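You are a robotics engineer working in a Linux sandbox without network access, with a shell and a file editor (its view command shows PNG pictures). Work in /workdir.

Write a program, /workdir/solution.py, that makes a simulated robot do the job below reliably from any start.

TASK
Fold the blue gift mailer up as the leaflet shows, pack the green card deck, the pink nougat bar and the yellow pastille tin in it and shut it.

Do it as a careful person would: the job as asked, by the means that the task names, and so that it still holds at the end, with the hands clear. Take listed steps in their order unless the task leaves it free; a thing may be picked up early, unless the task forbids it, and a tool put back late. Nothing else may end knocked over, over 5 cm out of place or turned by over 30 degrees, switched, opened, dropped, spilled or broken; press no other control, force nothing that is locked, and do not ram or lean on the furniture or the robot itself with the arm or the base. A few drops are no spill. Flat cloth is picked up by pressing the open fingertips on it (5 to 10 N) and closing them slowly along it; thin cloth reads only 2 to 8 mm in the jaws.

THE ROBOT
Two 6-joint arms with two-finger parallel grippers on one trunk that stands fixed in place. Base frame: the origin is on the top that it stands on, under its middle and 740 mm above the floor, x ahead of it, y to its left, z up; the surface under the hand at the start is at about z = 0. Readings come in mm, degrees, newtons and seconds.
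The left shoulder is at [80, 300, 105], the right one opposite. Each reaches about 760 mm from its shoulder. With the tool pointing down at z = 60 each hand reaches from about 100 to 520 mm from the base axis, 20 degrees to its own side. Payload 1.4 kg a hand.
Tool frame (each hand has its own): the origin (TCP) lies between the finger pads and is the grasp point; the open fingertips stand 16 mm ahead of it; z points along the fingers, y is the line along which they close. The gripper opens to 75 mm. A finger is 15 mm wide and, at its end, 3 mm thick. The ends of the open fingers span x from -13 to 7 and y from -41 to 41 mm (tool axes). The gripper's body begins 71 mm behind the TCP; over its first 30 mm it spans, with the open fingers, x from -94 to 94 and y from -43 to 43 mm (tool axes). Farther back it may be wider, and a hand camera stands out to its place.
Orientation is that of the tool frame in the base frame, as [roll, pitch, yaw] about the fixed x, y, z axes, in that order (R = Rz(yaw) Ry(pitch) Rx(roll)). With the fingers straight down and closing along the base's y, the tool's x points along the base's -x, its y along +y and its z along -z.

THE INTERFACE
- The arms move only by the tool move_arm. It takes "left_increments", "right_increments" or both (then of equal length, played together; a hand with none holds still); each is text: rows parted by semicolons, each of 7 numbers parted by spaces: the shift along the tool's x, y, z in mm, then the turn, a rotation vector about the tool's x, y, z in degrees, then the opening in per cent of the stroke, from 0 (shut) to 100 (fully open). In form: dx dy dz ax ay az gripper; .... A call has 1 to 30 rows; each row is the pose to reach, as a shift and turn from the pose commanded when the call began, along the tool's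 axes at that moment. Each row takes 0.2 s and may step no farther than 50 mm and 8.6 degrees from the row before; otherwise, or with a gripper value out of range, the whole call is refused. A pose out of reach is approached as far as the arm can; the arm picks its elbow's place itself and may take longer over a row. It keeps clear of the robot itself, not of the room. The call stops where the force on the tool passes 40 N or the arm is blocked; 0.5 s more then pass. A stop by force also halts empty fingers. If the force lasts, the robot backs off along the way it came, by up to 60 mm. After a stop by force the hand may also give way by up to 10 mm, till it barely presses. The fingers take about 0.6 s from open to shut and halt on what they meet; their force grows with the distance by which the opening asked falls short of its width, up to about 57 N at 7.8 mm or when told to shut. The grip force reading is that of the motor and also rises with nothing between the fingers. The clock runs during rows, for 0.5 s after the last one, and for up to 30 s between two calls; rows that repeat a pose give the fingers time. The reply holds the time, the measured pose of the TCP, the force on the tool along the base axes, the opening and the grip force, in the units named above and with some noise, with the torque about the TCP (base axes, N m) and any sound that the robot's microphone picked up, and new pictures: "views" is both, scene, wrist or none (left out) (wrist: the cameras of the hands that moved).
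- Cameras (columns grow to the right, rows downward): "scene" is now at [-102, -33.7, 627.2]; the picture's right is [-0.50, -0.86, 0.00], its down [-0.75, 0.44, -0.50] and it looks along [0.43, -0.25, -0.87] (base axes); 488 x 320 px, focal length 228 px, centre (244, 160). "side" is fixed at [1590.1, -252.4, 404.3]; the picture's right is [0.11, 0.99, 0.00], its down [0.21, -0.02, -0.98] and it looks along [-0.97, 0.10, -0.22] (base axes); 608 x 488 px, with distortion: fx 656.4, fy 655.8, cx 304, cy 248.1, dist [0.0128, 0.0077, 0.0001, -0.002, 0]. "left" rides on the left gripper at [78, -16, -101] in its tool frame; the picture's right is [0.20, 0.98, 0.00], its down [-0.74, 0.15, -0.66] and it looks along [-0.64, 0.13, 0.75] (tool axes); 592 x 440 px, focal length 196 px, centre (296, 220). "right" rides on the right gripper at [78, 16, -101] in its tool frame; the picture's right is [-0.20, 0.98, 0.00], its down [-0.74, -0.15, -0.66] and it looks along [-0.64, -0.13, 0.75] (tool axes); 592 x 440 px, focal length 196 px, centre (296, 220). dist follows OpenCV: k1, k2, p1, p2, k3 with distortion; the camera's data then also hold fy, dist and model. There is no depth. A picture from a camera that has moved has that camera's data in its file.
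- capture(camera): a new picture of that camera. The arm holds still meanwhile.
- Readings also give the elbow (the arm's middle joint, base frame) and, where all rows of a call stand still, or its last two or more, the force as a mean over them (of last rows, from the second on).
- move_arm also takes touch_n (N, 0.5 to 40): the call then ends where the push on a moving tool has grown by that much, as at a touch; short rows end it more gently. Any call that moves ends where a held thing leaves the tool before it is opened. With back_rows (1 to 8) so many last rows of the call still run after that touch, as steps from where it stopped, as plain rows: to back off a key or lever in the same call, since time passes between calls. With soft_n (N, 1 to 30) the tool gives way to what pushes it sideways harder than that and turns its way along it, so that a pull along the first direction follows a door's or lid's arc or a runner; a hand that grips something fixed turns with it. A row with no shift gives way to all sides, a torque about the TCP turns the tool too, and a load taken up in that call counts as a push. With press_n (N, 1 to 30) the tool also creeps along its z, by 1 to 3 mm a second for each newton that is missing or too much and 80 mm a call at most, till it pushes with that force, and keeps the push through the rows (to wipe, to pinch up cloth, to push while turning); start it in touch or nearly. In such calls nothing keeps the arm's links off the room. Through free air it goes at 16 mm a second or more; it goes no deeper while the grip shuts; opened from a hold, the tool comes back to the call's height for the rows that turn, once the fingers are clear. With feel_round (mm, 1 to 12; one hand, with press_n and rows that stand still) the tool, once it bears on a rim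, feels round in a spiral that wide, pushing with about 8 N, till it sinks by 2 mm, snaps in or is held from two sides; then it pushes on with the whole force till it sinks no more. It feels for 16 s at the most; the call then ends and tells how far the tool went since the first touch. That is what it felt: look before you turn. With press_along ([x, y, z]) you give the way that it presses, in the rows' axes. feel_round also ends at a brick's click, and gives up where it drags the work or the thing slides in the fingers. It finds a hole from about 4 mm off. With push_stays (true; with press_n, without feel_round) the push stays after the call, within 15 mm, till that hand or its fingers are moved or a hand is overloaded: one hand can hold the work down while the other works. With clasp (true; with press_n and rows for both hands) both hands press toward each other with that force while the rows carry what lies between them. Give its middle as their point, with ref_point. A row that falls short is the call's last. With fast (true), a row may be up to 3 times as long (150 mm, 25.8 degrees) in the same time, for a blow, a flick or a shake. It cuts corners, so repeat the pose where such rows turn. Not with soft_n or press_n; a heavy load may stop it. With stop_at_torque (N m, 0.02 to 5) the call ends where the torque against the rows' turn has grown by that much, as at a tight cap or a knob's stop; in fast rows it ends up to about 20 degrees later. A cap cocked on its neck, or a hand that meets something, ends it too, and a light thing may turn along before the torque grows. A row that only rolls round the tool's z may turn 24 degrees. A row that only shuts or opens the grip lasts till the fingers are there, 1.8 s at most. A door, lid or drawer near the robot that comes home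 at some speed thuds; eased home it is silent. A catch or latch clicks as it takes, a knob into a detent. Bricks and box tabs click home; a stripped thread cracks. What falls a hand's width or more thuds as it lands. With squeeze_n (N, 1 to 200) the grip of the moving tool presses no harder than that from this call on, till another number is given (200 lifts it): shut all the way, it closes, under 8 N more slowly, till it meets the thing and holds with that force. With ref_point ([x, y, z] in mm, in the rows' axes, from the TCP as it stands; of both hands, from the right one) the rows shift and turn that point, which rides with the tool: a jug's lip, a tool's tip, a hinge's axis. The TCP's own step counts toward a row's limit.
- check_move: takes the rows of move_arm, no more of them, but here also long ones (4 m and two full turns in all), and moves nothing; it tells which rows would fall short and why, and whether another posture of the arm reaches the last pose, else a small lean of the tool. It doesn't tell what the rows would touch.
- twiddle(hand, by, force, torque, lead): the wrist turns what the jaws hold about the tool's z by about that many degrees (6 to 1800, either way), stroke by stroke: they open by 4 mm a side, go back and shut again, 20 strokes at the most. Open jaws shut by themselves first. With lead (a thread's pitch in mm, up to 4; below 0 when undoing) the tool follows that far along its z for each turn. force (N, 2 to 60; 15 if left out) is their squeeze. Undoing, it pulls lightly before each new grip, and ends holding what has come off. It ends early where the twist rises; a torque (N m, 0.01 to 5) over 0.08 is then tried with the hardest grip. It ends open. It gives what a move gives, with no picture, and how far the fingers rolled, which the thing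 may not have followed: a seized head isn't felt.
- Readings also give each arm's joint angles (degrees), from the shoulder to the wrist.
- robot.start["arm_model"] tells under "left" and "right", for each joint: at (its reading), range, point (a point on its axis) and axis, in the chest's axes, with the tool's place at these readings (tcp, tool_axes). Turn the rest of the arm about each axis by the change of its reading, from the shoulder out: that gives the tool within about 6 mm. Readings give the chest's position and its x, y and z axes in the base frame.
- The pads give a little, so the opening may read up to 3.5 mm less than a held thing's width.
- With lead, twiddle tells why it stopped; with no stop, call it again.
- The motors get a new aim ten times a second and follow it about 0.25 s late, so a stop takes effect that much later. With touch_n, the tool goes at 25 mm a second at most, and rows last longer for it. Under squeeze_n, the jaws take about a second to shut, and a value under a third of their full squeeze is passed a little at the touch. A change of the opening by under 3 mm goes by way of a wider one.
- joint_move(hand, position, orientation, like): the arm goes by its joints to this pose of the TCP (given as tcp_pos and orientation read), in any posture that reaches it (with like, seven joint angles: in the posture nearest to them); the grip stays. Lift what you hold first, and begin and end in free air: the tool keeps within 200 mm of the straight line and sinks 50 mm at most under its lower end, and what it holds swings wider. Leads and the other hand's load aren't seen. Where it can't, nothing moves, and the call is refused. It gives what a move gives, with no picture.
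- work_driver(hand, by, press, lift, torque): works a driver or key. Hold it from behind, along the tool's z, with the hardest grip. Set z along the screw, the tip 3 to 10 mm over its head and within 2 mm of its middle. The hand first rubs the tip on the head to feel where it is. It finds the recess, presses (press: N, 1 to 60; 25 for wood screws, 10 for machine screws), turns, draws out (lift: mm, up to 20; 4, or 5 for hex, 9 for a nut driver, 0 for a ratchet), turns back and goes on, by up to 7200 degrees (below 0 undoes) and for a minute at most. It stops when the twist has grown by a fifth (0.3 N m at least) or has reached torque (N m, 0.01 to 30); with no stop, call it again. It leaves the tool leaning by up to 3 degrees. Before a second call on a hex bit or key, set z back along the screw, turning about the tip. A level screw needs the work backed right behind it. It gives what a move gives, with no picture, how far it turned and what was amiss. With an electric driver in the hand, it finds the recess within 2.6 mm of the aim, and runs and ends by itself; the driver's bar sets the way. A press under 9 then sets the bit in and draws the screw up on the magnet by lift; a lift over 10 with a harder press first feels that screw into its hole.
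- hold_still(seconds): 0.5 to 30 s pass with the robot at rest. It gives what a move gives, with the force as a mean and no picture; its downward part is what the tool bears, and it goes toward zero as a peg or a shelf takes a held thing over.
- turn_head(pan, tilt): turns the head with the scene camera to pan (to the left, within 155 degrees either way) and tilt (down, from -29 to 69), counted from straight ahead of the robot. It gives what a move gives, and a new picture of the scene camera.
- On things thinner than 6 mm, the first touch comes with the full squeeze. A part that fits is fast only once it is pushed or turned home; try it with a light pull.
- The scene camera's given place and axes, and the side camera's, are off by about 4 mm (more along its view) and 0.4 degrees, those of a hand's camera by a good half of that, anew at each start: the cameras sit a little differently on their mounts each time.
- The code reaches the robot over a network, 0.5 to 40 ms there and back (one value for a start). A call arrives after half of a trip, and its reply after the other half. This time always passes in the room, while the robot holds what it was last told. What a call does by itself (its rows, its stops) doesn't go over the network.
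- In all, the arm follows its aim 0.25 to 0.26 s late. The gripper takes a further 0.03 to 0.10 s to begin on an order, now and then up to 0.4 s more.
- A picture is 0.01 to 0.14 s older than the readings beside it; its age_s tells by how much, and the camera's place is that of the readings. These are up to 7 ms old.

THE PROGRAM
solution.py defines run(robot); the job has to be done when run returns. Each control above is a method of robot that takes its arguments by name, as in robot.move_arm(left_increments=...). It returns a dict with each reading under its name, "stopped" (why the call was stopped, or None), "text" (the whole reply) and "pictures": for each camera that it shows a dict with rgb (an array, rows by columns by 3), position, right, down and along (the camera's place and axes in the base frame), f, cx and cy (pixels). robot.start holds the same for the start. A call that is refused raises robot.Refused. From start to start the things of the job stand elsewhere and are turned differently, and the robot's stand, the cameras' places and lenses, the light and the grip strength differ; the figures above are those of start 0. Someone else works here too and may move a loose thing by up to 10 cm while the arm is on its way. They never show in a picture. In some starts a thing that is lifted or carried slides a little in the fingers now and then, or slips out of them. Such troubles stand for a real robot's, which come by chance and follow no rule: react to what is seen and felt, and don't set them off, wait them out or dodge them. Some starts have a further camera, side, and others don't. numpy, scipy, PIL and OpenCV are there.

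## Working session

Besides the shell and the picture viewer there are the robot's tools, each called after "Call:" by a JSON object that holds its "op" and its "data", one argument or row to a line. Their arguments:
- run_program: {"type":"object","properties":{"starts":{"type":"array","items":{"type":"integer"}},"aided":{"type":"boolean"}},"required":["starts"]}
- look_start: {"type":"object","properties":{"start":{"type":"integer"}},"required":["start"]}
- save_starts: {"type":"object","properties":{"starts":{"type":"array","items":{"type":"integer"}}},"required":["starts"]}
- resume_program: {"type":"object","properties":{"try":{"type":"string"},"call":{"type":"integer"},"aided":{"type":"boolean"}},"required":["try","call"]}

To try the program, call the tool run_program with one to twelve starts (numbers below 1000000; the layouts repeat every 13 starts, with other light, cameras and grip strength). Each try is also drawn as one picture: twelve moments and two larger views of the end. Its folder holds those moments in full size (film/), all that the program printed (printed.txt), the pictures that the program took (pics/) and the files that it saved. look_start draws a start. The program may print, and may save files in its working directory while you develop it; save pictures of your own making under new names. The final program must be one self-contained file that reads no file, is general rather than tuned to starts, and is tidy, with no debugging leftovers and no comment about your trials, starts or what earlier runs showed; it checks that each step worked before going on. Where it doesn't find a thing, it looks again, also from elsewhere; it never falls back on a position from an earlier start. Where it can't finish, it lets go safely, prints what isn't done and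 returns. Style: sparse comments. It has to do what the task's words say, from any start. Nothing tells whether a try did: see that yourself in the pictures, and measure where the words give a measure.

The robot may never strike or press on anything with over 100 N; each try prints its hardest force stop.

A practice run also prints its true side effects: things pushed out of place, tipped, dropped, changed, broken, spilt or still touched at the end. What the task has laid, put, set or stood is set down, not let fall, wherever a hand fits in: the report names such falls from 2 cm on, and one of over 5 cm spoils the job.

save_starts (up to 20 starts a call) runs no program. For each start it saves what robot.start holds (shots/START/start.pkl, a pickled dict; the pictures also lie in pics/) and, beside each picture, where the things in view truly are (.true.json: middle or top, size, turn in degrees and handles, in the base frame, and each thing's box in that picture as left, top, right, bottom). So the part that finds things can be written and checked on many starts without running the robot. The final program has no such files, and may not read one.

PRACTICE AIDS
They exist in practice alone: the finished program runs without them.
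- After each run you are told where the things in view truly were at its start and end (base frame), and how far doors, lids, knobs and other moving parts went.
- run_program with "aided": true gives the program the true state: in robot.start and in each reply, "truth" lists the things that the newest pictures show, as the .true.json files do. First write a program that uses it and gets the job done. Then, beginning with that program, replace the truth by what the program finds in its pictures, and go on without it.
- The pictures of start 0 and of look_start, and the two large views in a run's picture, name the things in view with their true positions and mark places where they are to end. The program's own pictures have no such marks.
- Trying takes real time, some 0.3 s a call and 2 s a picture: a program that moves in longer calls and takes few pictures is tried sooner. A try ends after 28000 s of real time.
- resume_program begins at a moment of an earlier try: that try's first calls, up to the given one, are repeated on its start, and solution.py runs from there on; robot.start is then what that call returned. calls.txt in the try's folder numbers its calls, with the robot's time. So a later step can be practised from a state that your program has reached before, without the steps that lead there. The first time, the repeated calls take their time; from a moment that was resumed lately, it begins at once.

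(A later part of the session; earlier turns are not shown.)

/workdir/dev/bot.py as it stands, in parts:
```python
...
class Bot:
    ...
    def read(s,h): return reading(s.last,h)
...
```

```bash
cd /workdir && wc -l src/*.py && cat mk && ./mk 0 99 tries=3 moves=1 && python -c "import ast;ast.parse(open('solution.py').read())" && tail -60 solution.py
```

```text
   231 src/a_geom.py
   440 src/b_see.py
   344 src/c_rig.py
   340 src/d_start.py
   361 src/e_fold.py
   307 src/f_sides.py
   221 src/g_shut.py
   110 src/h_run.py
  2354 total
#!/usr/bin/env python
"""mk [final | first last [rundir]] [at=call] [x=extra.py] [moves=1]"""
import sys,glob,pickle
a=[x for x in sys.argv[1:] if '=' not in x]; kw=dict(x.split('=') for x in sys.argv[1:] if '=' in x)
s=''.join(open(f).read() for f in sorted(glob.glob('/workdir/src/*.py')))
if a!=['final']:
    s+=(open(kw['x']).read() if 'x' in kw else '')+open('/workdir/dev/trace.py').read()+f"DEV.update(first={a[0]},last={a[1]},moves={kw.get('moves',0)},tries={kw.get('tries',0)})\n"
    if a[2:]:
        d=f'/workdir/runs/{a[2]}'
        if 'at' in kw:
            n=int(kw['at']); st=max((x for x in(pickle.load(open(f,'rb')) for f in glob.glob(d+'/state*.pkl')) if x['n']<=n),key=lambda x:x['n'])
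            for r in pickle.load(open(d+'/log.pkl','rb')):
                if r['n']>n: break
                st['belief']['mean']=r['mean']; st.update(n=r['n'],asked=r['asked'],openings=r.get('openings') or {h:r[h+'_opening'] for h in('left','right')},**r.get('more',{}))
                if r['cov'] is not None: st['belief']['cov']=r['cov'].astype(float)
        else: st=pickle.load(open(f'{d}/state{a[0]}.pkl','rb'))
        s+=f"DEV['state']={pickle.dumps(st)!r}\n"; print('resume at call',st['n'])
open('/workdir/solution.py','w').write(s)
    for v in views:
        im = v.rgb[..., ::-1].astype(np.uint8).copy(); im[cv2.morphologyEx(v.hidden, cv2.MORPH_GRADIENT, np.ones((2, 2))) > 0] = (0, 255, 255); px, n, *_ = self.contour(v)
        if len(px):
            for p, f in zip(px, self.edge_offsets(v, px, n, np.full(len(px), 2.5))[1]): cv2.circle(im, tuple(np.round(p).astype(int)), 1, (0, 255, 0) if f else (0, 0, 255), -1)
        cv2.imwrite('%s/ov_%03d_%s.jpg' % (DEV['dir'], DEV['n'], v.name[0]), im if v.name == 'scene' else im[::-1, ::-1])
    return m
Rig.call, Belief.fit = call, fit
def brief(a):
    if isinstance(a, Stage): return ''
    if isinstance(a, np.ndarray) and a.shape == (4, 4): return str(np.r_[a[:3, 3], heading(a[:, 0])].round())
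    if isinstance(a, list) and len(a) > 5 or getattr(a, 'ndim', 0) > 2: return '..'
    if isinstance(a, (list, tuple)): return '(' + ','.join(map(brief, a[:3])) + ')'
    return '%.1f' % a if isinstance(a, float) else '' if callable(a) else str(a)[:30]
def traced(f):
    @functools.wraps(f)
    def g(rig, *a, **k):
        say('>', f.__name__, *map(brief, a), 'call', DEV['n'], 't%.0f' % rig.reply['clock']); DEV['depth'] += 1
        try: r = f(rig, *a, **k)
        finally: DEV['depth'] -= 1
        if r is not None and not callable(r): say('<', f.__name__, brief(r))
        if (type(rig.robot).__name__ == 'Sim'):
            h = {k: round(v) for k, v in rig.robot.hits.items() if v > 1}; rig.robot.hits.clear()
            if h: say('  hits', h)
        return r
    return g
for _n, _f in list(globals().items()):
    if type(_f).__name__ == 'function' and _f.__code__.co_varnames[:1] == ('rig',) and _n not in ('true_line', 'best_place', 'lid_place', 'bend_place', 'front_place', 'grips_card', 'hand_over', 'holds_front', 'lay_in', 'locked', 'carry_out', 'parking_places', 'park', 'back_off', 'withdraw', 'fold_side', 'work_place', 'side_place', 'pinch', 'bear_evenly', 'place_near', 'check', 'holds', 'inside_table', 'fixture_gap', 'note_items', 'slide_way', 'clear_area', 'locate_blank', 'best_stroke', 'set_aside', 'let_go', 'pin_down', 'holding', 'free_places', 'take_front', 'behind_wing', 'behind_corner', 'flattest', 'swing_back') and 'ease' not in _n: globals()[_n] = traced(_f)
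def told(f):
    def g(rig, *a):
        try: return f(rig, *a)
        except Exception as e: say('RETRY', [f'{f.name}:{f.lineno}' for f in traceback.extract_tb(e.__traceback__) if f.name not in ('g', 'go', 'move', '<lambda>')], str(e)[:150], true_line(rig)); raise
    return g
recover = told(recover)
def run(robot):
    global ATTEMPTS; ATTEMPTS = DEV.get('tries') or ATTEMPTS
    DEV['out'] = DEV['out'] or open(DEV['dir'] + '/out.txt', 'w'); rig = DEV['rig'] = Rig(robot)
    if DEV['state']:
        s = pickle.loads(DEV['state']); DEV['n'] = s.pop('n'); rig.belief.__dict__.update(s.pop('belief')); rig.__dict__.update(s)
    try:
        for i, stage in enumerate(STAGES):
            if not DEV['first'] <= i <= DEV['last']: continue
            t = time.process_time(); say('==', i, stage.name)
            if m := carry_out(rig, stage._replace(work=told(stage.work))): raise Trouble(m)
            say('== done', i, 'call', DEV['n'], 't%.0f' % rig.reply['clock'], 'cpu%.0f' % (time.process_time() - t))
            s = {k: v for k, v in rig.__dict__.items() if k not in ('robot', 'reply')}; s.update(belief=rig.belief.__dict__, n=DEV['n']); pickle.dump(s, open(f"{DEV['dir']}/state{i + 1}.pkl", 'wb'))
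            if (type(robot).__name__ == 'Sim'): pickle.dump(robot.__dict__, open(f"{DEV['dir']}/sim{i + 1}.pkl", 'wb'))
        say('ALL DONE')
    except Exception as e: say('FAILED', [f'{f.name}:{f.lineno}' for f in traceback.extract_tb(e.__traceback__) if f.name != 'g'], repr(e)); print('failed')
    finally:
        say('end', 't%.1f' % rig.reply['clock'], {k: round(v) for k, v in vars(robot).get('hits', {}).items() if v > 1}, true_line(rig)); say('items', *[(t.get('centre'), t.get('yaw'), t.get('tilt')) for k, t in DEV['truth'].items() if k in ITEMS])
        if DEV['log']: pickle.dump(DEV['log'], open('log.pkl', 'wb'))
_near = best_place
def best_place(*a):
    t = time.process_time(); p = _near(*a); say('near', brief(p), '%.0fs' % (time.process_time() - t), 'ease %.0f' % a[-2](p)); return p
_move = Rig.move
def move(self, plans, **k):
    if DEV.get('moves') != 3 or any(s.goal is not None and s.goal.ndim == 1 for p in plans.values() for s in p): return _move(self, plans, **k)
    for steps in itertools.zip_longest(*plans.values(), fillvalue=Step()): _move(self, {h: [s] for h, s in zip(plans, steps)}, **k)
Rig.move = move
DEV.update(first=0,last=99,moves=1,tries=3)
```

Call:
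{"op": "run_program", "data": {
  "starts": [65,66,67,68,69,70,71,72,73,74,75,76],
  "aided": true
}}

```text
start 65: the program ran to its end; ended at 1010 s after 495 calls; force stops 3, the hardest at 43 N; side effects: none; picture: runs/084_start65/film.png
truly, at the start (base frame, mm): blue gift mailer middle [360.0, -104.0, 2.0], turned 152.0 degrees; green card deck middle [375.0, -514.0, 8.0], turned 117.0 degrees; blue gift mailer inside top [358.0, -108.0, 3.0], turned 152.0 degrees; pink nougat bar middle [83.0, -114.0, 8.0], turned 102.0 degrees; yellow pastille tin middle [129.0, 108.0, 8.0], turned 101.0 degrees; blue gift mailer left lid wing middle [371.0, -314.0, 2.0], turned to 0.0 degrees (shut 90.0, open 0.0); blue gift mailer left back ear middle [418.0, -237.0, 2.0], turned to 0.0 degrees (shut 90.0, open 0.0); blue gift mailer lid middle [275.0, -262.0, 2.0], turned to -0.0 degrees (shut 90.0, open 0.0); blue gift mailer back wall middle [317.0, -184.0, 2.0], turned to -0.0 degrees (shut 90.0, open 0.0); blue gift mailer left outer wall middle [475.0, -166.0, 2.0], turned to -0.0 degrees (shut 90.0, open 0.0); blue gift mailer left wall top middle [510.0, -185.0, 2.0], turned to 0.0 degrees (shut 90.0, open 0.0); blue gift mailer tuck flap middle [235.0, -337.0, 2.0], turned to -0.0 degrees (shut 90.0, open 0.0); blue gift mailer left inner wall middle [544.0, -204.0, 2.0], turned to 0.0 degrees (shut 90.0, open 0.0); blue gift mailer right lid wing middle [179.0, -210.0, 2.0], turned to 0.0 degrees (shut 90.0, open 0.0); blue gift mailer left front ear middle [503.0, -80.0, 2.0], turned to -0.0 degrees (shut 90.0, open 0.0); blue gift mailer right back ear middle [218.0, -129.0, 2.0], turned to 0.0 degrees (shut 90.0, open 0.0)
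truly, at the end (base frame, mm): blue gift mailer middle [269.0, -17.0, 2.0], turned -92.0 degrees; green card deck middle [272.0, -19.0, 11.0], turned -93.0 degrees; blue gift mailer inside top [273.0, -17.0, 3.0], turned -92.0 degrees; pink nougat bar middle [268.0, -19.0, 27.0], turned 87.0 degrees; yellow pastille tin middle [271.0, -17.0, 43.0], turned 88.0 degrees; blue gift mailer right wall top middle [265.0, -107.0, 75.0], turned to 84.1 degrees (shut 90.0, open 0.0); blue gift mailer right outer wall middle [265.0, -111.0, 38.0], turned to 89.6 degrees (shut 90.0, open 0.0); blue gift mailer right front ear middle [231.0, -106.0, 39.0], turned to 89.5 degrees (shut 90.0, open 0.0); blue gift mailer right inner wall middle [265.0, -104.0, 39.0], turned to 95.3 degrees (shut 90.0, open 0.0); blue gift mailer right back ear middle [294.0, -109.0, 36.0], turned to 89.5 degrees (shut 90.0, open 0.0); blue gift mailer right lid wing middle [268.0, -100.0, 45.0], turned to 89.2 degrees (shut 90.0, open 0.0); blue gift mailer left wall top middle [272.0, 73.0, 75.0], turned to 89.7 degrees (shut 90.0, open 0.0); blue gift mailer left outer wall middle [273.0, 76.0, 38.0], turned to 89.6 degrees (shut 90.0, open 0.0); blue gift mailer left front ear middle [238.0, 74.0, 39.0], turned to 89.6 degrees (shut 90.0, open 0.0); blue gift mailer left inner wall middle [272.0, 69.0, 39.0], turned to 89.8 degrees (shut 90.0, open 0.0); blue gift mailer left lid wing middle [275.0, 65.0, 45.0], turned to 89.2 degrees (shut 90.0, open 0.0)
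truly, parts that move: blue gift mailer left lid wing turns from 90 (shut) to 0 (open) degrees: 0 at the start, -1.2 to 119.7 on the way, 89.2 at the end; blue gift mailer left back ear turns from 90 (shut) to 0 (open) degrees: 0 at the start, 0 to 153.3 on the way, 89.5 at the end; blue gift mailer lid turns from 90 (shut) to 0 (open) degrees: -0 at the start, -1.1 to 91.8 on the way, 91.8 at the end; blue gift mailer back wall turns from 90 (shut) to 0 (open) degrees: -0 at the start, -0 to 131.1 on the way, 90.7 at the end; blue gift mailer left outer wall turns from 90 (shut) to 0 (open) degrees: -0 at the start, -0 to 91.1 on the way, 89.6 at the end; blue gift mailer left wall top turns from 90 (shut) to 0 (open) degrees: 0 at the start, -0.1 to 89.9 on the way, 89.7 at the end; blue gift mailer tuck flap turns from 90 (shut) to 0 (open) degrees: -0 at the start, -0 to 101.8 on the way, 87.6 at the end; blue gift mailer left inner wall turns from 90 (shut) to 0 (open) degrees: 0 at the start, 0 to 111 on the way, 89.8 at the end

start 66: the program ran to its end; ended at 456 s after 212 calls; force stops 0; side effects: none; picture: runs/084_start66/film.png
truly, at the start (base frame, mm): blue gift mailer middle [204.0, 161.0, 2.0], turned -116.0 degrees; green card deck middle [165.0, 418.0, 8.0], turned -43.0 degrees; blue gift mailer inside top [207.0, 160.0, 3.0], turned -116.0 degrees; pink nougat bar middle [259.0, -103.0, 8.0], turned 157.0 degrees; yellow pastille tin middle [199.0, -248.0, 8.0], turned -22.0 degrees; mailer leaflet middle [438.0, -273.0, 133.0], turned -89.0 degrees; blue gift mailer left back ear middle [334.0, 224.0, 2.0], turned to 0.0 degrees (shut 90.0, open 0.0); blue gift mailer left inner wall middle [296.0, 349.0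, 2.0], turned to 0.0 degrees (shut 90.0, open 0.0); blue gift mailer left lid wing middle [412.0, 180.0, 2.0], turned to 0.0 degrees (shut 90.0, open 0.0); blue gift mailer left wall top middle [279.0, 314.0, 2.0], turned to 0.0 degrees (shut 90.0, open 0.0); blue gift mailer left outer wall middle [261.0, 278.0, 2.0], turned to -0.0 degrees (shut 90.0, open 0.0); blue gift mailer back wall middle [285.0, 121.0, 2.0], turned to -0.0 degrees (shut 90.0, open 0.0); blue gift mailer lid middle [365.0, 82.0, 2.0], turned to -0.0 degrees (shut 90.0, open 0.0); blue gift mailer left front ear middle [174.0, 303.0, 2.0], turned to -0.0 degrees (shut 90.0, open 0.0); blue gift mailer tuck flap middle [441.0, 44.0, 2.0], turned to -0.0 degrees (shut 90.0, open 0.0); blue gift mailer right lid wing middle [316.0, -16.0, 2.0], turned to 0.0 degrees (shut 90.0, open 0.0)
truly, at the end (base frame, mm): blue gift mailer middle [219.0, 99.0, 2.0], turned -84.0 degrees; green card deck middle [410.0, 434.0, 8.0], turned 119.0 degrees; blue gift mailer inside top [222.0, 99.0, 3.0], turned -84.0 degrees; pink nougat bar middle [262.0, -327.0, 8.0], turned 0.0 degrees; yellow pastille tin middle [221.0, -408.0, 8.0], turned 0.0 degrees; blue gift mailer left inner wall middle [197.0, 307.0, 2.0], turned to -0.0 degrees (shut 90.0, open 0.0); blue gift mailer left wall top middle [201.0, 268.0, 2.0], turned to -0.1 degrees (shut 90.0, open 0.0); mailer leaflet middle [439.0, -272.0, 133.0], turned -90.0 degrees; blue gift mailer left outer wall middle [205.0, 228.0, 2.0], turned to 0.3 degrees (shut 90.0, open 0.0); blue gift mailer left back ear middle [295.0, 221.0, 2.0], turned to 0.4 degrees (shut 90.0, open 0.0); blue gift mailer left lid wing middle [385.0, 225.0, 2.0], turned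 to 0.2 degrees (shut 90.0, open 0.0); blue gift mailer left front ear middle [118.0, 203.0, 2.0], turned to 0.1 degrees (shut 90.0, open 0.0); blue gift mailer right inner wall middle [240.0, -109.0, 2.0], turned to -0.0 degrees (shut 90.0, open 0.0); blue gift mailer back wall middle [309.0, 108.0, 2.0], turned to 0.0 degrees (shut 90.0, open 0.0); blue gift mailer right wall top middle [236.0, -70.0, 2.0], turned to -0.0 degrees (shut 90.0, open 0.0); blue gift mailer lid middle [397.0, 117.0, 2.0], turned to -0.0 degrees (shut 90.0, open 0.0)
truly, parts that move: blue gift mailer left back ear turns from 90 (shut) to 0 (open) degrees: 0 at the start, 0 to 0.4 on the way, 0.4 at the end; blue gift mailer left inner wall turns from 90 (shut) to 0 (open) degrees: 0 at the start, 0 to 0 on the way, -0 at the end; blue gift mailer left lid wing turns from 90 (shut) to 0 (open) degrees: 0 at the start, 0 to 0.2 on the way, 0.2 at the end; blue gift mailer left wall top turns from 90 (shut) to 0 (open) degrees: 0 at the start, -0.1 to 0 on the way, -0.1 at the end; blue gift mailer left outer wall turns from 90 (shut) to 0 (open) degrees: -0 at the start, -0 to 0.5 on the way, 0.3 at the end; blue gift mailer back wall turns from 90 (shut) to 0 (open) degrees: -0 at the start, -0 to 1.9 on the way, 0 at the end; blue gift mailer lid turns from 90 (shut) to 0 (open) degrees: -0 at the start, -0.1 to -0 on the way, -0 at the end; blue gift mailer left front ear turns from 90 (shut) to 0 (open) degrees: -0 at the start, -0 to 0.1 on the way, 0.1 at the end
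failed

start 67: the program ran to its end; ended at 820 s after 362 calls; force stops 0; side effects: none; picture: runs/084_start67/film.png
truly, at the start (base frame, mm): blue gift mailer middle [138.0, 109.0, 2.0], turned -103.0 degrees; green card deck middle [327.0, 320.0, 8.0], turned 88.0 degrees; blue gift mailer inside top [142.0, 108.0, 3.0], turned -103.0 degrees; pink nougat bar middle [215.0, -153.0, 8.0], turned -93.0 degrees; yellow pastille tin middle [241.0, -318.0, 8.0], turned -44.0 degrees; mailer leaflet middle [434.0, -320.0, 133.0], turned -90.0 degrees; blue gift mailer left lid wing middle [337.0, 175.0, 2.0], turned to 0.0 degrees (shut 90.0, open 0.0); blue gift mailer left back ear middle [251.0, 200.0, 2.0], turned to 0.0 degrees (shut 90.0, open 0.0); blue gift mailer left inner wall middle [186.0, 313.0, 2.0], turned to 0.0 degrees (shut 90.0, open 0.0); blue gift mailer left wall top middle [177.0, 275.0, 2.0], turned to 0.0 degrees (shut 90.0, open 0.0); blue gift mailer left outer wall middle [168.0, 236.0, 2.0], turned to -0.0 degrees (shut 90.0, open 0.0); blue gift mailer lid middle [313.0, 68.0, 2.0], turned to -0.0 degrees (shut 90.0, open 0.0); blue gift mailer tuck flap middle [396.0, 49.0, 2.0], turned to -0.0 degrees (shut 90.0, open 0.0); blue gift mailer right lid wing middle [287.0, -38.0, 2.0], turned to 0.0 degrees (shut 90.0, open 0.0); blue gift mailer back wall middle [226.0, 89.0, 2.0], turned to -0.0 degrees (shut 90.0, open 0.0); blue gift mailer right back ear middle [199.0, -22.0, 2.0], turned to 0.0 degrees (shut 90.0, open 0.0)
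truly, at the end (base frame, mm): blue gift mailer middle [270.0, 73.0, 2.0], turned -83.0 degrees; green card deck middle [298.0, 415.0, 8.0], turned 25.0 degrees; blue gift mailer inside top [274.0, 74.0, 3.0], turned -83.0 degrees; pink nougat bar middle [224.0, -408.0, 8.0], turned 150.0 degrees; yellow pastille tin middle [244.0, -342.0, 8.0], turned -39.0 degrees; blue gift mailer left inner wall middle [245.0, 281.0, 2.0], turned to -0.0 degrees (shut 90.0, open 0.0); mailer leaflet middle [436.0, -325.0, 133.0], turned -91.0 degrees; blue gift mailer left wall top middle [250.0, 242.0, 2.0], turned to -0.1 degrees (shut 90.0, open 0.0); blue gift mailer left lid wing middle [361.0, 194.0, 116.0], turned to 1.1 degrees (shut 90.0, open 0.0); blue gift mailer left outer wall middle [254.0, 202.0, 2.0], turned to 0.1 degrees (shut 90.0, open 0.0); blue gift mailer left back ear middle [306.0, 176.0, 43.0], turned to 72.5 degrees (shut 90.0, open 0.0); blue gift mailer left front ear middle [222.0, 158.0, 41.0], turned to 91.1 degrees (shut 90.0, open 0.0); oak napkin tray middle [210.0, 685.0, 18.0], turned -90.0 degrees; blue gift mailer right wall top middle [287.0, -65.0, 62.0], turned to 38.5 degrees (shut 90.0, open 0.0); blue gift mailer lid middle [375.0, 86.0, 116.0], turned to 0.3 degrees (shut 90.0, open 0.0); blue gift mailer tuck flap middle [408.0, 90.0, 194.0], turned to 1.0 degrees (shut 90.0, open 0.0)
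truly, parts that move: blue gift mailer left lid wing turns from 90 (shut) to 0 (open) degrees: 0 at the start, 0 to 1.4 on the way, 1.1 at the end; blue gift mailer left back ear turns from 90 (shut) to 0 (open) degrees: 0 at the start, 0 to 158.8 on the way, 72.5 at the end; blue gift mailer left inner wall turns from 90 (shut) to 0 (open) degrees: 0 at the start, 0 to 0 on the way, -0 at the end; blue gift mailer left wall top turns from 90 (shut) to 0 (open) degrees: 0 at the start, -0.1 to 0 on the way, -0.1 at the end; blue gift mailer left outer wall turns from 90 (shut) to 0 (open) degrees: -0 at the start, -0 to 1 on the way, 0.1 at the end; blue gift mailer lid turns from 90 (shut) to 0 (open) degrees: -0 at the start, -0.3 to 8.5 on the way, 0.3 at the end; blue gift mailer tuck flap turns from 90 (shut) to 0 (open) degrees: -0 at the start, -0 to 2.7 on the way, 1 at the end; blue gift mailer right lid wing turns from 90 (shut) to 0 (open) degrees: 0 at the start, 0 to 0.6 on the way, 0.5 at the end
failed

start 68: the program ran to its end; ended at 954 s after 437 calls; force stops 1, the hardest at 44 N; side effects: none; picture: runs/084_start68/film.png
truly, at the start (base frame, mm): blue gift mailer middle [184.0, 52.0, 2.0], turned -112.0 degrees; green card deck middle [422.0, 190.0, 8.0], turned 55.0 degrees; blue gift mailer inside top [188.0, 50.0, 3.0], turned -112.0 degrees; pink nougat bar middle [229.0, -412.0, 8.0], turned 85.0 degrees; yellow pastille tin middle [254.0, -214.0, 8.0], turned 125.0 degrees; mailer leaflet middle [428.0, -342.0, 133.0], turned -94.0 degrees; blue gift mailer left inner wall middle [262.0, 246.0, 2.0], turned to 0.0 degrees (shut 90.0, open 0.0); blue gift mailer left wall top middle [248.0, 209.0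, 2.0], turned to 0.0 degrees (shut 90.0, open 0.0); blue gift mailer right lid wing middle [309.0, -116.0, 2.0], turned to 0.0 degrees (shut 90.0, open 0.0); blue gift mailer left back ear middle [309.0, 124.0, 2.0], turned to 0.0 degrees (shut 90.0, open 0.0); blue gift mailer left outer wall middle [233.0, 172.0, 2.0], turned to -0.0 degrees (shut 90.0, open 0.0); blue gift mailer left lid wing middle [391.0, 86.0, 2.0], turned to 0.0 degrees (shut 90.0, open 0.0); blue gift mailer right back ear middle [224.0, -87.0, 2.0], turned to 0.0 degrees (shut 90.0, open 0.0); blue gift mailer right inner wall middle [106.0, -142.0, 2.0], turned to 0.0 degrees (shut 90.0, open 0.0); blue gift mailer right wall top middle [121.0, -106.0, 2.0], turned to 0.0 degrees (shut 90.0, open 0.0); blue gift mailer left front ear middle [144.0, 191.0, 2.0], turned to -0.0 degrees (shut 90.0, open 0.0)
truly, at the end (base frame, mm): blue gift mailer middle [271.0, -13.0, 2.0], turned -96.0 degrees; green card deck middle [274.0, -14.0, 11.0], turned -96.0 degrees; blue gift mailer inside top [275.0, -13.0, 3.0], turned -96.0 degrees; pink nougat bar middle [274.0, -10.0, 27.0], turned -96.0 degrees; yellow pastille tin middle [276.0, -11.0, 43.0], turned 83.0 degrees; mailer leaflet middle [428.0, -342.0, 133.0], turned -94.0 degrees; oak napkin tray middle [210.0, 635.0, 18.0], turned -90.0 degrees; blue gift mailer right wall top middle [261.0, -102.0, 75.0], turned to 84.3 degrees (shut 90.0, open 0.0); blue gift mailer right outer wall middle [261.0, -105.0, 38.0], turned to 89.6 degrees (shut 90.0, open 0.0); blue gift mailer right back ear middle [291.0, -105.0, 37.0], turned to 89.5 degrees (shut 90.0, open 0.0); blue gift mailer left wall top middle [281.0, 77.0, 75.0], turned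 to 89.0 degrees (shut 90.0, open 0.0); blue gift mailer right front ear middle [228.0, -98.0, 39.0], turned to 89.5 degrees (shut 90.0, open 0.0); blue gift mailer right inner wall middle [261.0, -98.0, 39.0], turned to 95.1 degrees (shut 90.0, open 0.0); blue gift mailer left front ear middle [247.0, 81.0, 39.0], turned to 89.5 degrees (shut 90.0, open 0.0); blue gift mailer left outer wall middle [281.0, 80.0, 38.0], turned to 89.6 degrees (shut 90.0, open 0.0); blue gift mailer left inner wall middle [280.0, 73.0, 39.0], turned to 90.5 degrees (shut 90.0, open 0.0)
truly, parts that move: blue gift mailer left inner wall turns from 90 (shut) to 0 (open) degrees: 0 at the start, 0 to 110 on the way, 90.5 at the end; blue gift mailer left wall top turns from 90 (shut) to 0 (open) degrees: 0 at the start, -0.1 to 90 on the way, 89 at the end; blue gift mailer right lid wing turns from 90 (shut) to 0 (open) degrees: 0 at the start, 0 to 115.2 on the way, 89.2 at the end; blue gift mailer left back ear turns from 90 (shut) to 0 (open) degrees: 0 at the start, 0 to 152.9 on the way, 89.5 at the end; blue gift mailer left outer wall turns from 90 (shut) to 0 (open) degrees: -0 at the start, -0.1 to 91 on the way, 89.6 at the end; blue gift mailer left lid wing turns from 90 (shut) to 0 (open) degrees: 0 at the start, -1.4 to 103.2 on the way, 89.2 at the end; blue gift mailer right back ear turns from 90 (shut) to 0 (open) degrees: 0 at the start, 0 to 157.9 on the way, 89.5 at the end; blue gift mailer right inner wall turns from 90 (shut) to 0 (open) degrees: 0 at the start, 0 to 112.4 on the way, 95.1 at the end

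start 69: the program ran to its end; ended at 777 s after 342 calls; force stops 1, the hardest at 40 N; side effects: none; picture: runs/084_start69/film.png
truly, at the start (base frame, mm): blue gift mailer middle [137.0, 129.0, 2.0], turned -70.0 degrees; green card deck middle [243.0, 428.0, 8.0], turned -38.0 degrees; blue gift mailer inside top [141.0, 131.0, 3.0], turned -70.0 degrees; pink nougat bar middle [67.0, -133.0, 8.0], turned -150.0 degrees; yellow pastille tin middle [231.0, -175.0, 8.0], turned -99.0 degrees; blue gift mailer tuck flap middle [386.0, 219.0, 2.0], turned to -0.0 degrees (shut 90.0, open 0.0); blue gift mailer left lid wing middle [268.0, 293.0, 2.0], turned to 0.0 degrees (shut 90.0, open 0.0); blue gift mailer lid middle [306.0, 190.0, 2.0], turned to -0.0 degrees (shut 90.0, open 0.0); mailer leaflet middle [390.0, -204.0, 133.0], turned -89.0 degrees; blue gift mailer right lid wing middle [342.0, 88.0, 2.0], turned to 0.0 degrees (shut 90.0, open 0.0); blue gift mailer left back ear middle [182.0, 267.0, 2.0], turned to 0.0 degrees (shut 90.0, open 0.0); blue gift mailer back wall middle [222.0, 160.0, 2.0], turned to -0.0 degrees (shut 90.0, open 0.0); blue gift mailer right back ear middle [259.0, 52.0, 2.0], turned to 0.0 degrees (shut 90.0, open 0.0); blue gift mailer left outer wall middle [93.0, 252.0, 2.0], turned to -0.0 degrees (shut 90.0, open 0.0); blue gift mailer left wall top middle [79.0, 289.0, 2.0], turned to 0.0 degrees (shut 90.0, open 0.0); blue gift mailer right inner wall middle [208.0, -67.0, 2.0], turned to 0.0 degrees (shut 90.0, open 0.0)
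truly, at the end (base frame, mm): blue gift mailer middle [273.0, 124.0, 2.0], turned -95.0 degrees; green card deck middle [-26.0, 487.0, 8.0], turned -179.0 degrees; blue gift mailer inside top [277.0, 124.0, 3.0], turned -95.0 degrees; pink nougat bar middle [-21.0, -114.0, 8.0], turned -180.0 degrees; yellow pastille tin middle [240.0, -336.0, 8.0], turned -90.0 degrees; blue gift mailer left inner wall middle [291.0, 332.0, 2.0], turned to 0.0 degrees (shut 90.0, open 0.0); blue gift mailer left wall top middle [288.0, 293.0, 2.0], turned to -0.1 degrees (shut 90.0, open 0.0); blue gift mailer left front ear middle [241.0, 214.0, 42.0], turned to 96.7 degrees (shut 90.0, open 0.0); blue gift mailer left outer wall middle [284.0, 253.0, 2.0], turned to 0.4 degrees (shut 90.0, open 0.0); mailer leaflet middle [397.0, -255.0, 133.0], turned -90.0 degrees; blue gift mailer left lid wing middle [387.0, 224.0, 116.0], turned to -0.1 degrees (shut 90.0, open 0.0); blue gift mailer left back ear middle [327.0, 210.0, 43.0], turned to 89.4 degrees (shut 90.0, open 0.0); blue gift mailer front wall middle [210.0, 129.0, 37.0], turned to 75.3 degrees (shut 90.0, open 0.0); blue gift mailer lid middle [377.0, 115.0, 116.0], turned to 0.0 degrees (shut 90.0, open 0.0); blue gift mailer back wall middle [341.0, 118.0, 35.0], turned to 66.0 degrees (shut 90.0, open 0.0); blue gift mailer tuck flap middle [411.0, 112.0, 194.0], turned to 0.9 degrees (shut 90.0, open 0.0)
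truly, parts that move: blue gift mailer tuck flap turns from 90 (shut) to 0 (open) degrees: -0 at the start, -0 to 3.7 on the way, 0.9 at the end; blue gift mailer left lid wing turns from 90 (shut) to 0 (open) degrees: 0 at the start, -0.1 to 1.4 on the way, -0.1 at the end; blue gift mailer lid turns from 90 (shut) to 0 (open) degrees: -0 at the start, -0.8 to 10.2 on the way, 0 at the end; blue gift mailer right lid wing turns from 90 (shut) to 0 (open) degrees: 0 at the start, -3.5 to 0.1 on the way, -3.2 at the end; blue gift mailer left back ear turns from 90 (shut) to 0 (open) degrees: 0 at the start, 0 to 159 on the way, 89.4 at the end; blue gift mailer back wall turns from 90 (shut) to 0 (open) degrees: -0 at the start, -0 to 125.1 on the way, 66 at the end; blue gift mailer right back ear turns from 90 (shut) to 0 (open) degrees: 0 at the start, -0.1 to 161 on the way, 86.4 at the end; blue gift mailer left outer wall turns from 90 (shut) to 0 (open) degrees: -0 at the start, -0 to 1.2 on the way, 0.4 at the end
failed

start 70: the program ran to its end; ended at 915 s after 446 calls; force stops 2, the hardest at 44 N; side effects: none; picture: runs/084_start70/film.png
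truly, at the start (base frame, mm): blue gift mailer middle [385.0, -266.0, 2.0], turned 123.0 degrees; green card deck middle [439.0, -570.0, 8.0], turned -36.0 degrees; blue gift mailer inside top [382.0, -268.0, 3.0], turned 123.0 degrees; pink nougat bar middle [117.0, -105.0, 8.0], turned -119.0 degrees; yellow pastille tin middle [157.0, 43.0, 8.0], turned 11.0 degrees; blue gift mailer back wall middle [309.0, -316.0, 2.0], turned to -0.0 degrees (shut 90.0, open 0.0); blue gift mailer left outer wall middle [456.0, -375.0, 2.0], turned to -0.0 degrees (shut 90.0, open 0.0); blue gift mailer front wall middle [461.0, -217.0, 2.0], turned to -0.0 degrees (shut 90.0, open 0.0); blue gift mailer left back ear middle [373.0, -410.0, 2.0], turned to 0.0 degrees (shut 90.0, open 0.0); blue gift mailer left front ear middle [522.0, -313.0, 2.0], turned to -0.0 degrees (shut 90.0, open 0.0); blue gift mailer left wall top middle [478.0, -408.0, 2.0], turned to 0.0 degrees (shut 90.0, open 0.0); blue gift mailer right outer wall middle [314.0, -157.0, 2.0], turned to -0.0 degrees (shut 90.0, open 0.0); blue gift mailer right back ear middle [248.0, -219.0, 2.0], turned to 0.0 degrees (shut 90.0, open 0.0); blue gift mailer left inner wall middle [499.0, -441.0, 2.0], turned to 0.0 degrees (shut 90.0, open 0.0); blue gift mailer right front ear middle [397.0, -122.0, 2.0], turned to -0.0 degrees (shut 90.0, open 0.0); blue gift mailer lid middle [235.0, -364.0, 2.0], turned to -0.0 degrees (shut 90.0, open 0.0)
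truly, at the end (base frame, mm): blue gift mailer middle [262.0, -2.0, 2.0], turned -87.0 degrees; green card deck middle [262.0, -1.0, 11.0], turned 93.0 degrees; blue gift mailer inside top [266.0, -1.0, 3.0], turned -87.0 degrees; pink nougat bar middle [263.0, -2.0, 27.0], turned -88.0 degrees; yellow pastille tin middle [263.0, -1.0, 43.0], turned -88.0 degrees; blue gift mailer right wall top middle [267.0, -92.0, 75.0], turned to 86.1 degrees (shut 90.0, open 0.0); blue gift mailer right outer wall middle [267.0, -95.0, 38.0], turned to 89.6 degrees (shut 90.0, open 0.0); blue gift mailer right front ear middle [233.0, -93.0, 39.0], turned to 89.5 degrees (shut 90.0, open 0.0); blue gift mailer left wall top middle [256.0, 89.0, 75.0], turned to 88.3 degrees (shut 90.0, open 0.0); blue gift mailer right inner wall middle [267.0, -88.0, 39.0], turned to 93.4 degrees (shut 90.0, open 0.0); blue gift mailer right lid wing middle [267.0, -84.0, 48.0], turned to 89.2 degrees (shut 90.0, open 0.0); blue gift mailer right back ear middle [296.0, -90.0, 36.0], turned to 89.5 degrees (shut 90.0, open 0.0); blue gift mailer left outer wall middle [256.0, 92.0, 38.0], turned to 89.6 degrees (shut 90.0, open 0.0); blue gift mailer left front ear middle [223.0, 87.0, 39.0], turned to 89.5 degrees (shut 90.0, open 0.0); blue gift mailer left back ear middle [286.0, 90.0, 36.0], turned to 89.5 degrees (shut 90.0, open 0.0); blue gift mailer left inner wall middle [257.0, 85.0, 39.0], turned to 91.1 degrees (shut 90.0, open 0.0)
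truly, parts that move: blue gift mailer back wall turns from 90 (shut) to 0 (open) degrees: -0 at the start, -0.1 to 133.1 on the way, 91 at the end; blue gift mailer left outer wall turns from 90 (shut) to 0 (open) degrees: -0 at the start, -0 to 90.5 on the way, 89.6 at the end; blue gift mailer front wall turns from 90 (shut) to 0 (open) degrees: -0 at the start, -0 to 135.8 on the way, 84 at the end; blue gift mailer left back ear turns from 90 (shut) to 0 (open) degrees: 0 at the start, 0 to 153.9 on the way, 89.5 at the end; blue gift mailer left front ear turns from 90 (shut) to 0 (open) degrees: -0 at the start, -2.5 to 159.9 on the way, 89.5 at the end; blue gift mailer left wall top turns from 90 (shut) to 0 (open) degrees: 0 at the start, -0.1 to 89.5 on the way, 88.3 at the end; blue gift mailer right outer wall turns from 90 (shut) to 0 (open) degrees: -0 at the start, -0 to 90.4 on the way, 89.6 at the end; blue gift mailer right back ear turns from 90 (shut) to 0 (open) degrees: 0 at the start, 0 to 156.5 on the way, 89.5 at the end

start 71: the program ran to its end; ended at 915 s after 429 calls; force stops 2, the hardest at 44 N; side effects: none; picture: runs/084_start71/film.png
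truly, at the start (base frame, mm): blue gift mailer middle [138.0, 33.0, 2.0], turned -98.0 degrees; green card deck middle [321.0, 248.0, 8.0], turned 161.0 degrees; blue gift mailer inside top [142.0, 32.0, 3.0], turned -98.0 degrees; pink nougat bar middle [253.0, -231.0, 8.0], turned -38.0 degrees; yellow pastille tin middle [183.0, -369.0, 8.0], turned -122.0 degrees; mailer leaflet middle [434.0, -370.0, 133.0], turned -90.0 degrees; blue gift mailer right lid wing middle [299.0, -101.0, 2.0], turned to 0.0 degrees (shut 90.0, open 0.0); blue gift mailer left lid wing middle [331.0, 114.0, 2.0], turned to 0.0 degrees (shut 90.0, open 0.0); blue gift mailer right back ear middle [209.0, -93.0, 2.0], turned to 0.0 degrees (shut 90.0, open 0.0); blue gift mailer left back ear middle [243.0, 132.0, 2.0], turned to 0.0 degrees (shut 90.0, open 0.0); blue gift mailer right inner wall middle [107.0, -174.0, 2.0], turned to 0.0 degrees (shut 90.0, open 0.0); blue gift mailer left inner wall middle [169.0, 240.0, 2.0], turned to 0.0 degrees (shut 90.0, open 0.0); blue gift mailer right wall top middle [113.0, -135.0, 2.0], turned to 0.0 degrees (shut 90.0, open 0.0); blue gift mailer left wall top middle [163.0, 201.0, 2.0], turned to 0.0 degrees (shut 90.0, open 0.0); blue gift mailer right outer wall middle [119.0, -96.0, 2.0], turned to -0.0 degrees (shut 90.0, open 0.0); blue gift mailer left outer wall middle [157.0, 161.0, 2.0], turned to -0.0 degrees (shut 90.0, open 0.0)
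truly, at the end (base frame, mm): blue gift mailer middle [273.0, -27.0, 2.0], turned -94.0 degrees; green card deck middle [274.0, -28.0, 11.0], turned -95.0 degrees; blue gift mailer inside top [277.0, -27.0, 3.0], turned -94.0 degrees; pink nougat bar middle [275.0, -26.0, 27.0], turned -96.0 degrees; yellow pastille tin middle [276.0, -25.0, 43.0], turned -95.0 degrees; mailer leaflet middle [434.0, -370.0, 133.0], turned -90.0 degrees; blue gift mailer right wall top middle [266.0, -117.0, 75.0], turned to 85.4 degrees (shut 90.0, open 0.0); blue gift mailer right outer wall middle [266.0, -120.0, 38.0], turned to 89.6 degrees (shut 90.0, open 0.0); oak napkin tray middle [210.0, 635.0, 18.0], turned -90.0 degrees; blue gift mailer right front ear middle [233.0, -114.0, 39.0], turned to 89.5 degrees (shut 90.0, open 0.0); blue gift mailer right back ear middle [295.0, -119.0, 36.0], turned to 89.5 degrees (shut 90.0, open 0.0); blue gift mailer right inner wall middle [266.0, -113.0, 39.0], turned to 94.0 degrees (shut 90.0, open 0.0); blue gift mailer right lid wing middle [268.0, -109.0, 47.0], turned to 89.2 degrees (shut 90.0, open 0.0); blue gift mailer left wall top middle [279.0, 63.0, 75.0], turned to 88.9 degrees (shut 90.0, open 0.0); blue gift mailer left front ear middle [246.0, 66.0, 39.0], turned to 89.5 degrees (shut 90.0, open 0.0); blue gift mailer left outer wall middle [279.0, 67.0, 38.0], turned to 89.6 degrees (shut 90.0, open 0.0)
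truly, parts that move: blue gift mailer right lid wing turns from 90 (shut) to 0 (open) degrees: 0 at the start, 0 to 107.4 on the way, 89.2 at the end; blue gift mailer left lid wing turns from 90 (shut) to 0 (open) degrees: 0 at the start, -1.5 to 112.2 on the way, 89.2 at the end; blue gift mailer right back ear turns from 90 (shut) to 0 (open) degrees: 0 at the start, 0 to 158.5 on the way, 89.5 at the end; blue gift mailer left back ear turns from 90 (shut) to 0 (open) degrees: 0 at the start, 0 to 151.2 on the way, 89.5 at the end; blue gift mailer right inner wall turns from 90 (shut) to 0 (open) degrees: 0 at the start, 0 to 112.2 on the way, 94 at the end; blue gift mailer left inner wall turns from 90 (shut) to 0 (open) degrees: 0 at the start, 0 to 110.2 on the way, 90.6 at the end; blue gift mailer right wall top turns from 90 (shut) to 0 (open) degrees: 0 at the start, -0.5 to 87.2 on the way, 85.4 at the end; blue gift mailer left wall top turns from 90 (shut) to 0 (open) degrees: 0 at the start, -0.2 to 89.9 on the way, 88.9 at the end

start 72: the program ran to its end; ended at 890 s after 438 calls; force stops 1, the hardest at 41 N; side effects: none; picture: runs/084_start72/film.png
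truly, at the start (base frame, mm): blue gift mailer middle [397.0, -223.0, 2.0], turned 145.0 degrees; green card deck middle [390.0, -536.0, 8.0], turned 82.0 degrees; blue gift mailer inside top [395.0, -226.0, 3.0], turned 145.0 degrees; pink nougat bar middle [107.0, -98.0, 8.0], turned 75.0 degrees; yellow pastille tin middle [108.0, 66.0, 8.0], turned -43.0 degrees; blue gift mailer back wall middle [345.0, -297.0, 2.0], turned to -0.0 degrees (shut 90.0, open 0.0); blue gift mailer left back ear middle [439.0, -362.0, 2.0], turned to 0.0 degrees (shut 90.0, open 0.0); blue gift mailer left outer wall middle [503.0, -298.0, 2.0], turned to -0.0 degrees (shut 90.0, open 0.0); blue gift mailer lid middle [294.0, -370.0, 2.0], turned to -0.0 degrees (shut 90.0, open 0.0); blue gift mailer left lid wing middle [383.0, -432.0, 2.0], turned to 0.0 degrees (shut 90.0, open 0.0); blue gift mailer left wall top middle [536.0, -321.0, 2.0], turned to 0.0 degrees (shut 90.0, open 0.0); blue gift mailer front wall middle [449.0, -149.0, 2.0], turned to -0.0 degrees (shut 90.0, open 0.0); blue gift mailer right back ear middle [253.0, -230.0, 2.0], turned to 0.0 degrees (shut 90.0, open 0.0); blue gift mailer left front ear middle [542.0, -216.0, 2.0], turned to -0.0 degrees (shut 90.0, open 0.0); blue gift mailer left inner wall middle [568.0, -344.0, 2.0], turned to 0.0 degrees (shut 90.0, open 0.0); blue gift mailer right outer wall middle [291.0, -148.0, 2.0], turned to -0.0 degrees (shut 90.0, open 0.0)
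truly, at the end (base frame, mm): blue gift mailer middle [253.0, 15.0, 2.0], turned -92.0 degrees; green card deck middle [255.0, 16.0, 11.0], turned 89.0 degrees; blue gift mailer inside top [257.0, 15.0, 3.0], turned -92.0 degrees; pink nougat bar middle [257.0, 14.0, 27.0], turned 89.0 degrees; yellow pastille tin middle [258.0, 13.0, 43.0], turned -91.0 degrees; blue gift mailer left wall top middle [256.0, 105.0, 75.0], turned to 88.7 degrees (shut 90.0, open 0.0); blue gift mailer left outer wall middle [256.0, 109.0, 38.0], turned to 89.6 degrees (shut 90.0, open 0.0); blue gift mailer left front ear middle [222.0, 106.0, 39.0], turned to 89.5 degrees (shut 90.0, open 0.0); blue gift mailer left inner wall middle [256.0, 101.0, 39.0], turned to 90.8 degrees (shut 90.0, open 0.0); blue gift mailer left lid wing middle [257.0, 97.0, 47.0], turned to 89.2 degrees (shut 90.0, open 0.0); blue gift mailer left back ear middle [285.0, 104.0, 36.0], turned to 89.5 degrees (shut 90.0, open 0.0); blue gift mailer right wall top middle [251.0, -75.0, 75.0], turned to 79.9 degrees (shut 90.0, open 0.0); blue gift mailer right outer wall middle [251.0, -78.0, 38.0], turned to 89.7 degrees (shut 90.0, open 0.0); blue gift mailer right front ear middle [217.0, -74.0, 39.0], turned to 89.5 degrees (shut 90.0, open 0.0); blue gift mailer right back ear middle [281.0, -76.0, 36.0], turned to 89.5 degrees (shut 90.0, open 0.0); blue gift mailer right inner wall middle [251.0, -71.0, 40.0], turned to 99.4 degrees (shut 90.0, open 0.0)
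truly, parts that move: blue gift mailer back wall turns from 90 (shut) to 0 (open) degrees: -0 at the start, -0.1 to 130.3 on the way, 90.4 at the end; blue gift mailer left back ear turns from 90 (shut) to 0 (open) degrees: 0 at the start, 0 to 153.5 on the way, 89.5 at the end; blue gift mailer left outer wall turns from 90 (shut) to 0 (open) degrees: -0 at the start, -0.1 to 91.2 on the way, 89.6 at the end; blue gift mailer lid turns from 90 (shut) to 0 (open) degrees: -0 at the start, -2.4 to 89.8 on the way, 89.8 at the end; blue gift mailer left lid wing turns from 90 (shut) to 0 (open) degrees: 0 at the start, -1.7 to 123.2 on the way, 89.2 at the end; blue gift mailer left wall top turns from 90 (shut) to 0 (open) degrees: 0 at the start, -0.1 to 89.8 on the way, 88.7 at the end; blue gift mailer front wall turns from 90 (shut) to 0 (open) degrees: -0 at the start, -0 to 135.3 on the way, 83.6 at the end; blue gift mailer right back ear turns from 90 (shut) to 0 (open) degrees: 0 at the start, 0 to 157.4 on the way, 89.5 at the end

start 73: the program ran to its end; ended at 830 s after 429 calls; force stops 5, the hardest at 46 N; side effects: none; picture: runs/084_start73/film.png
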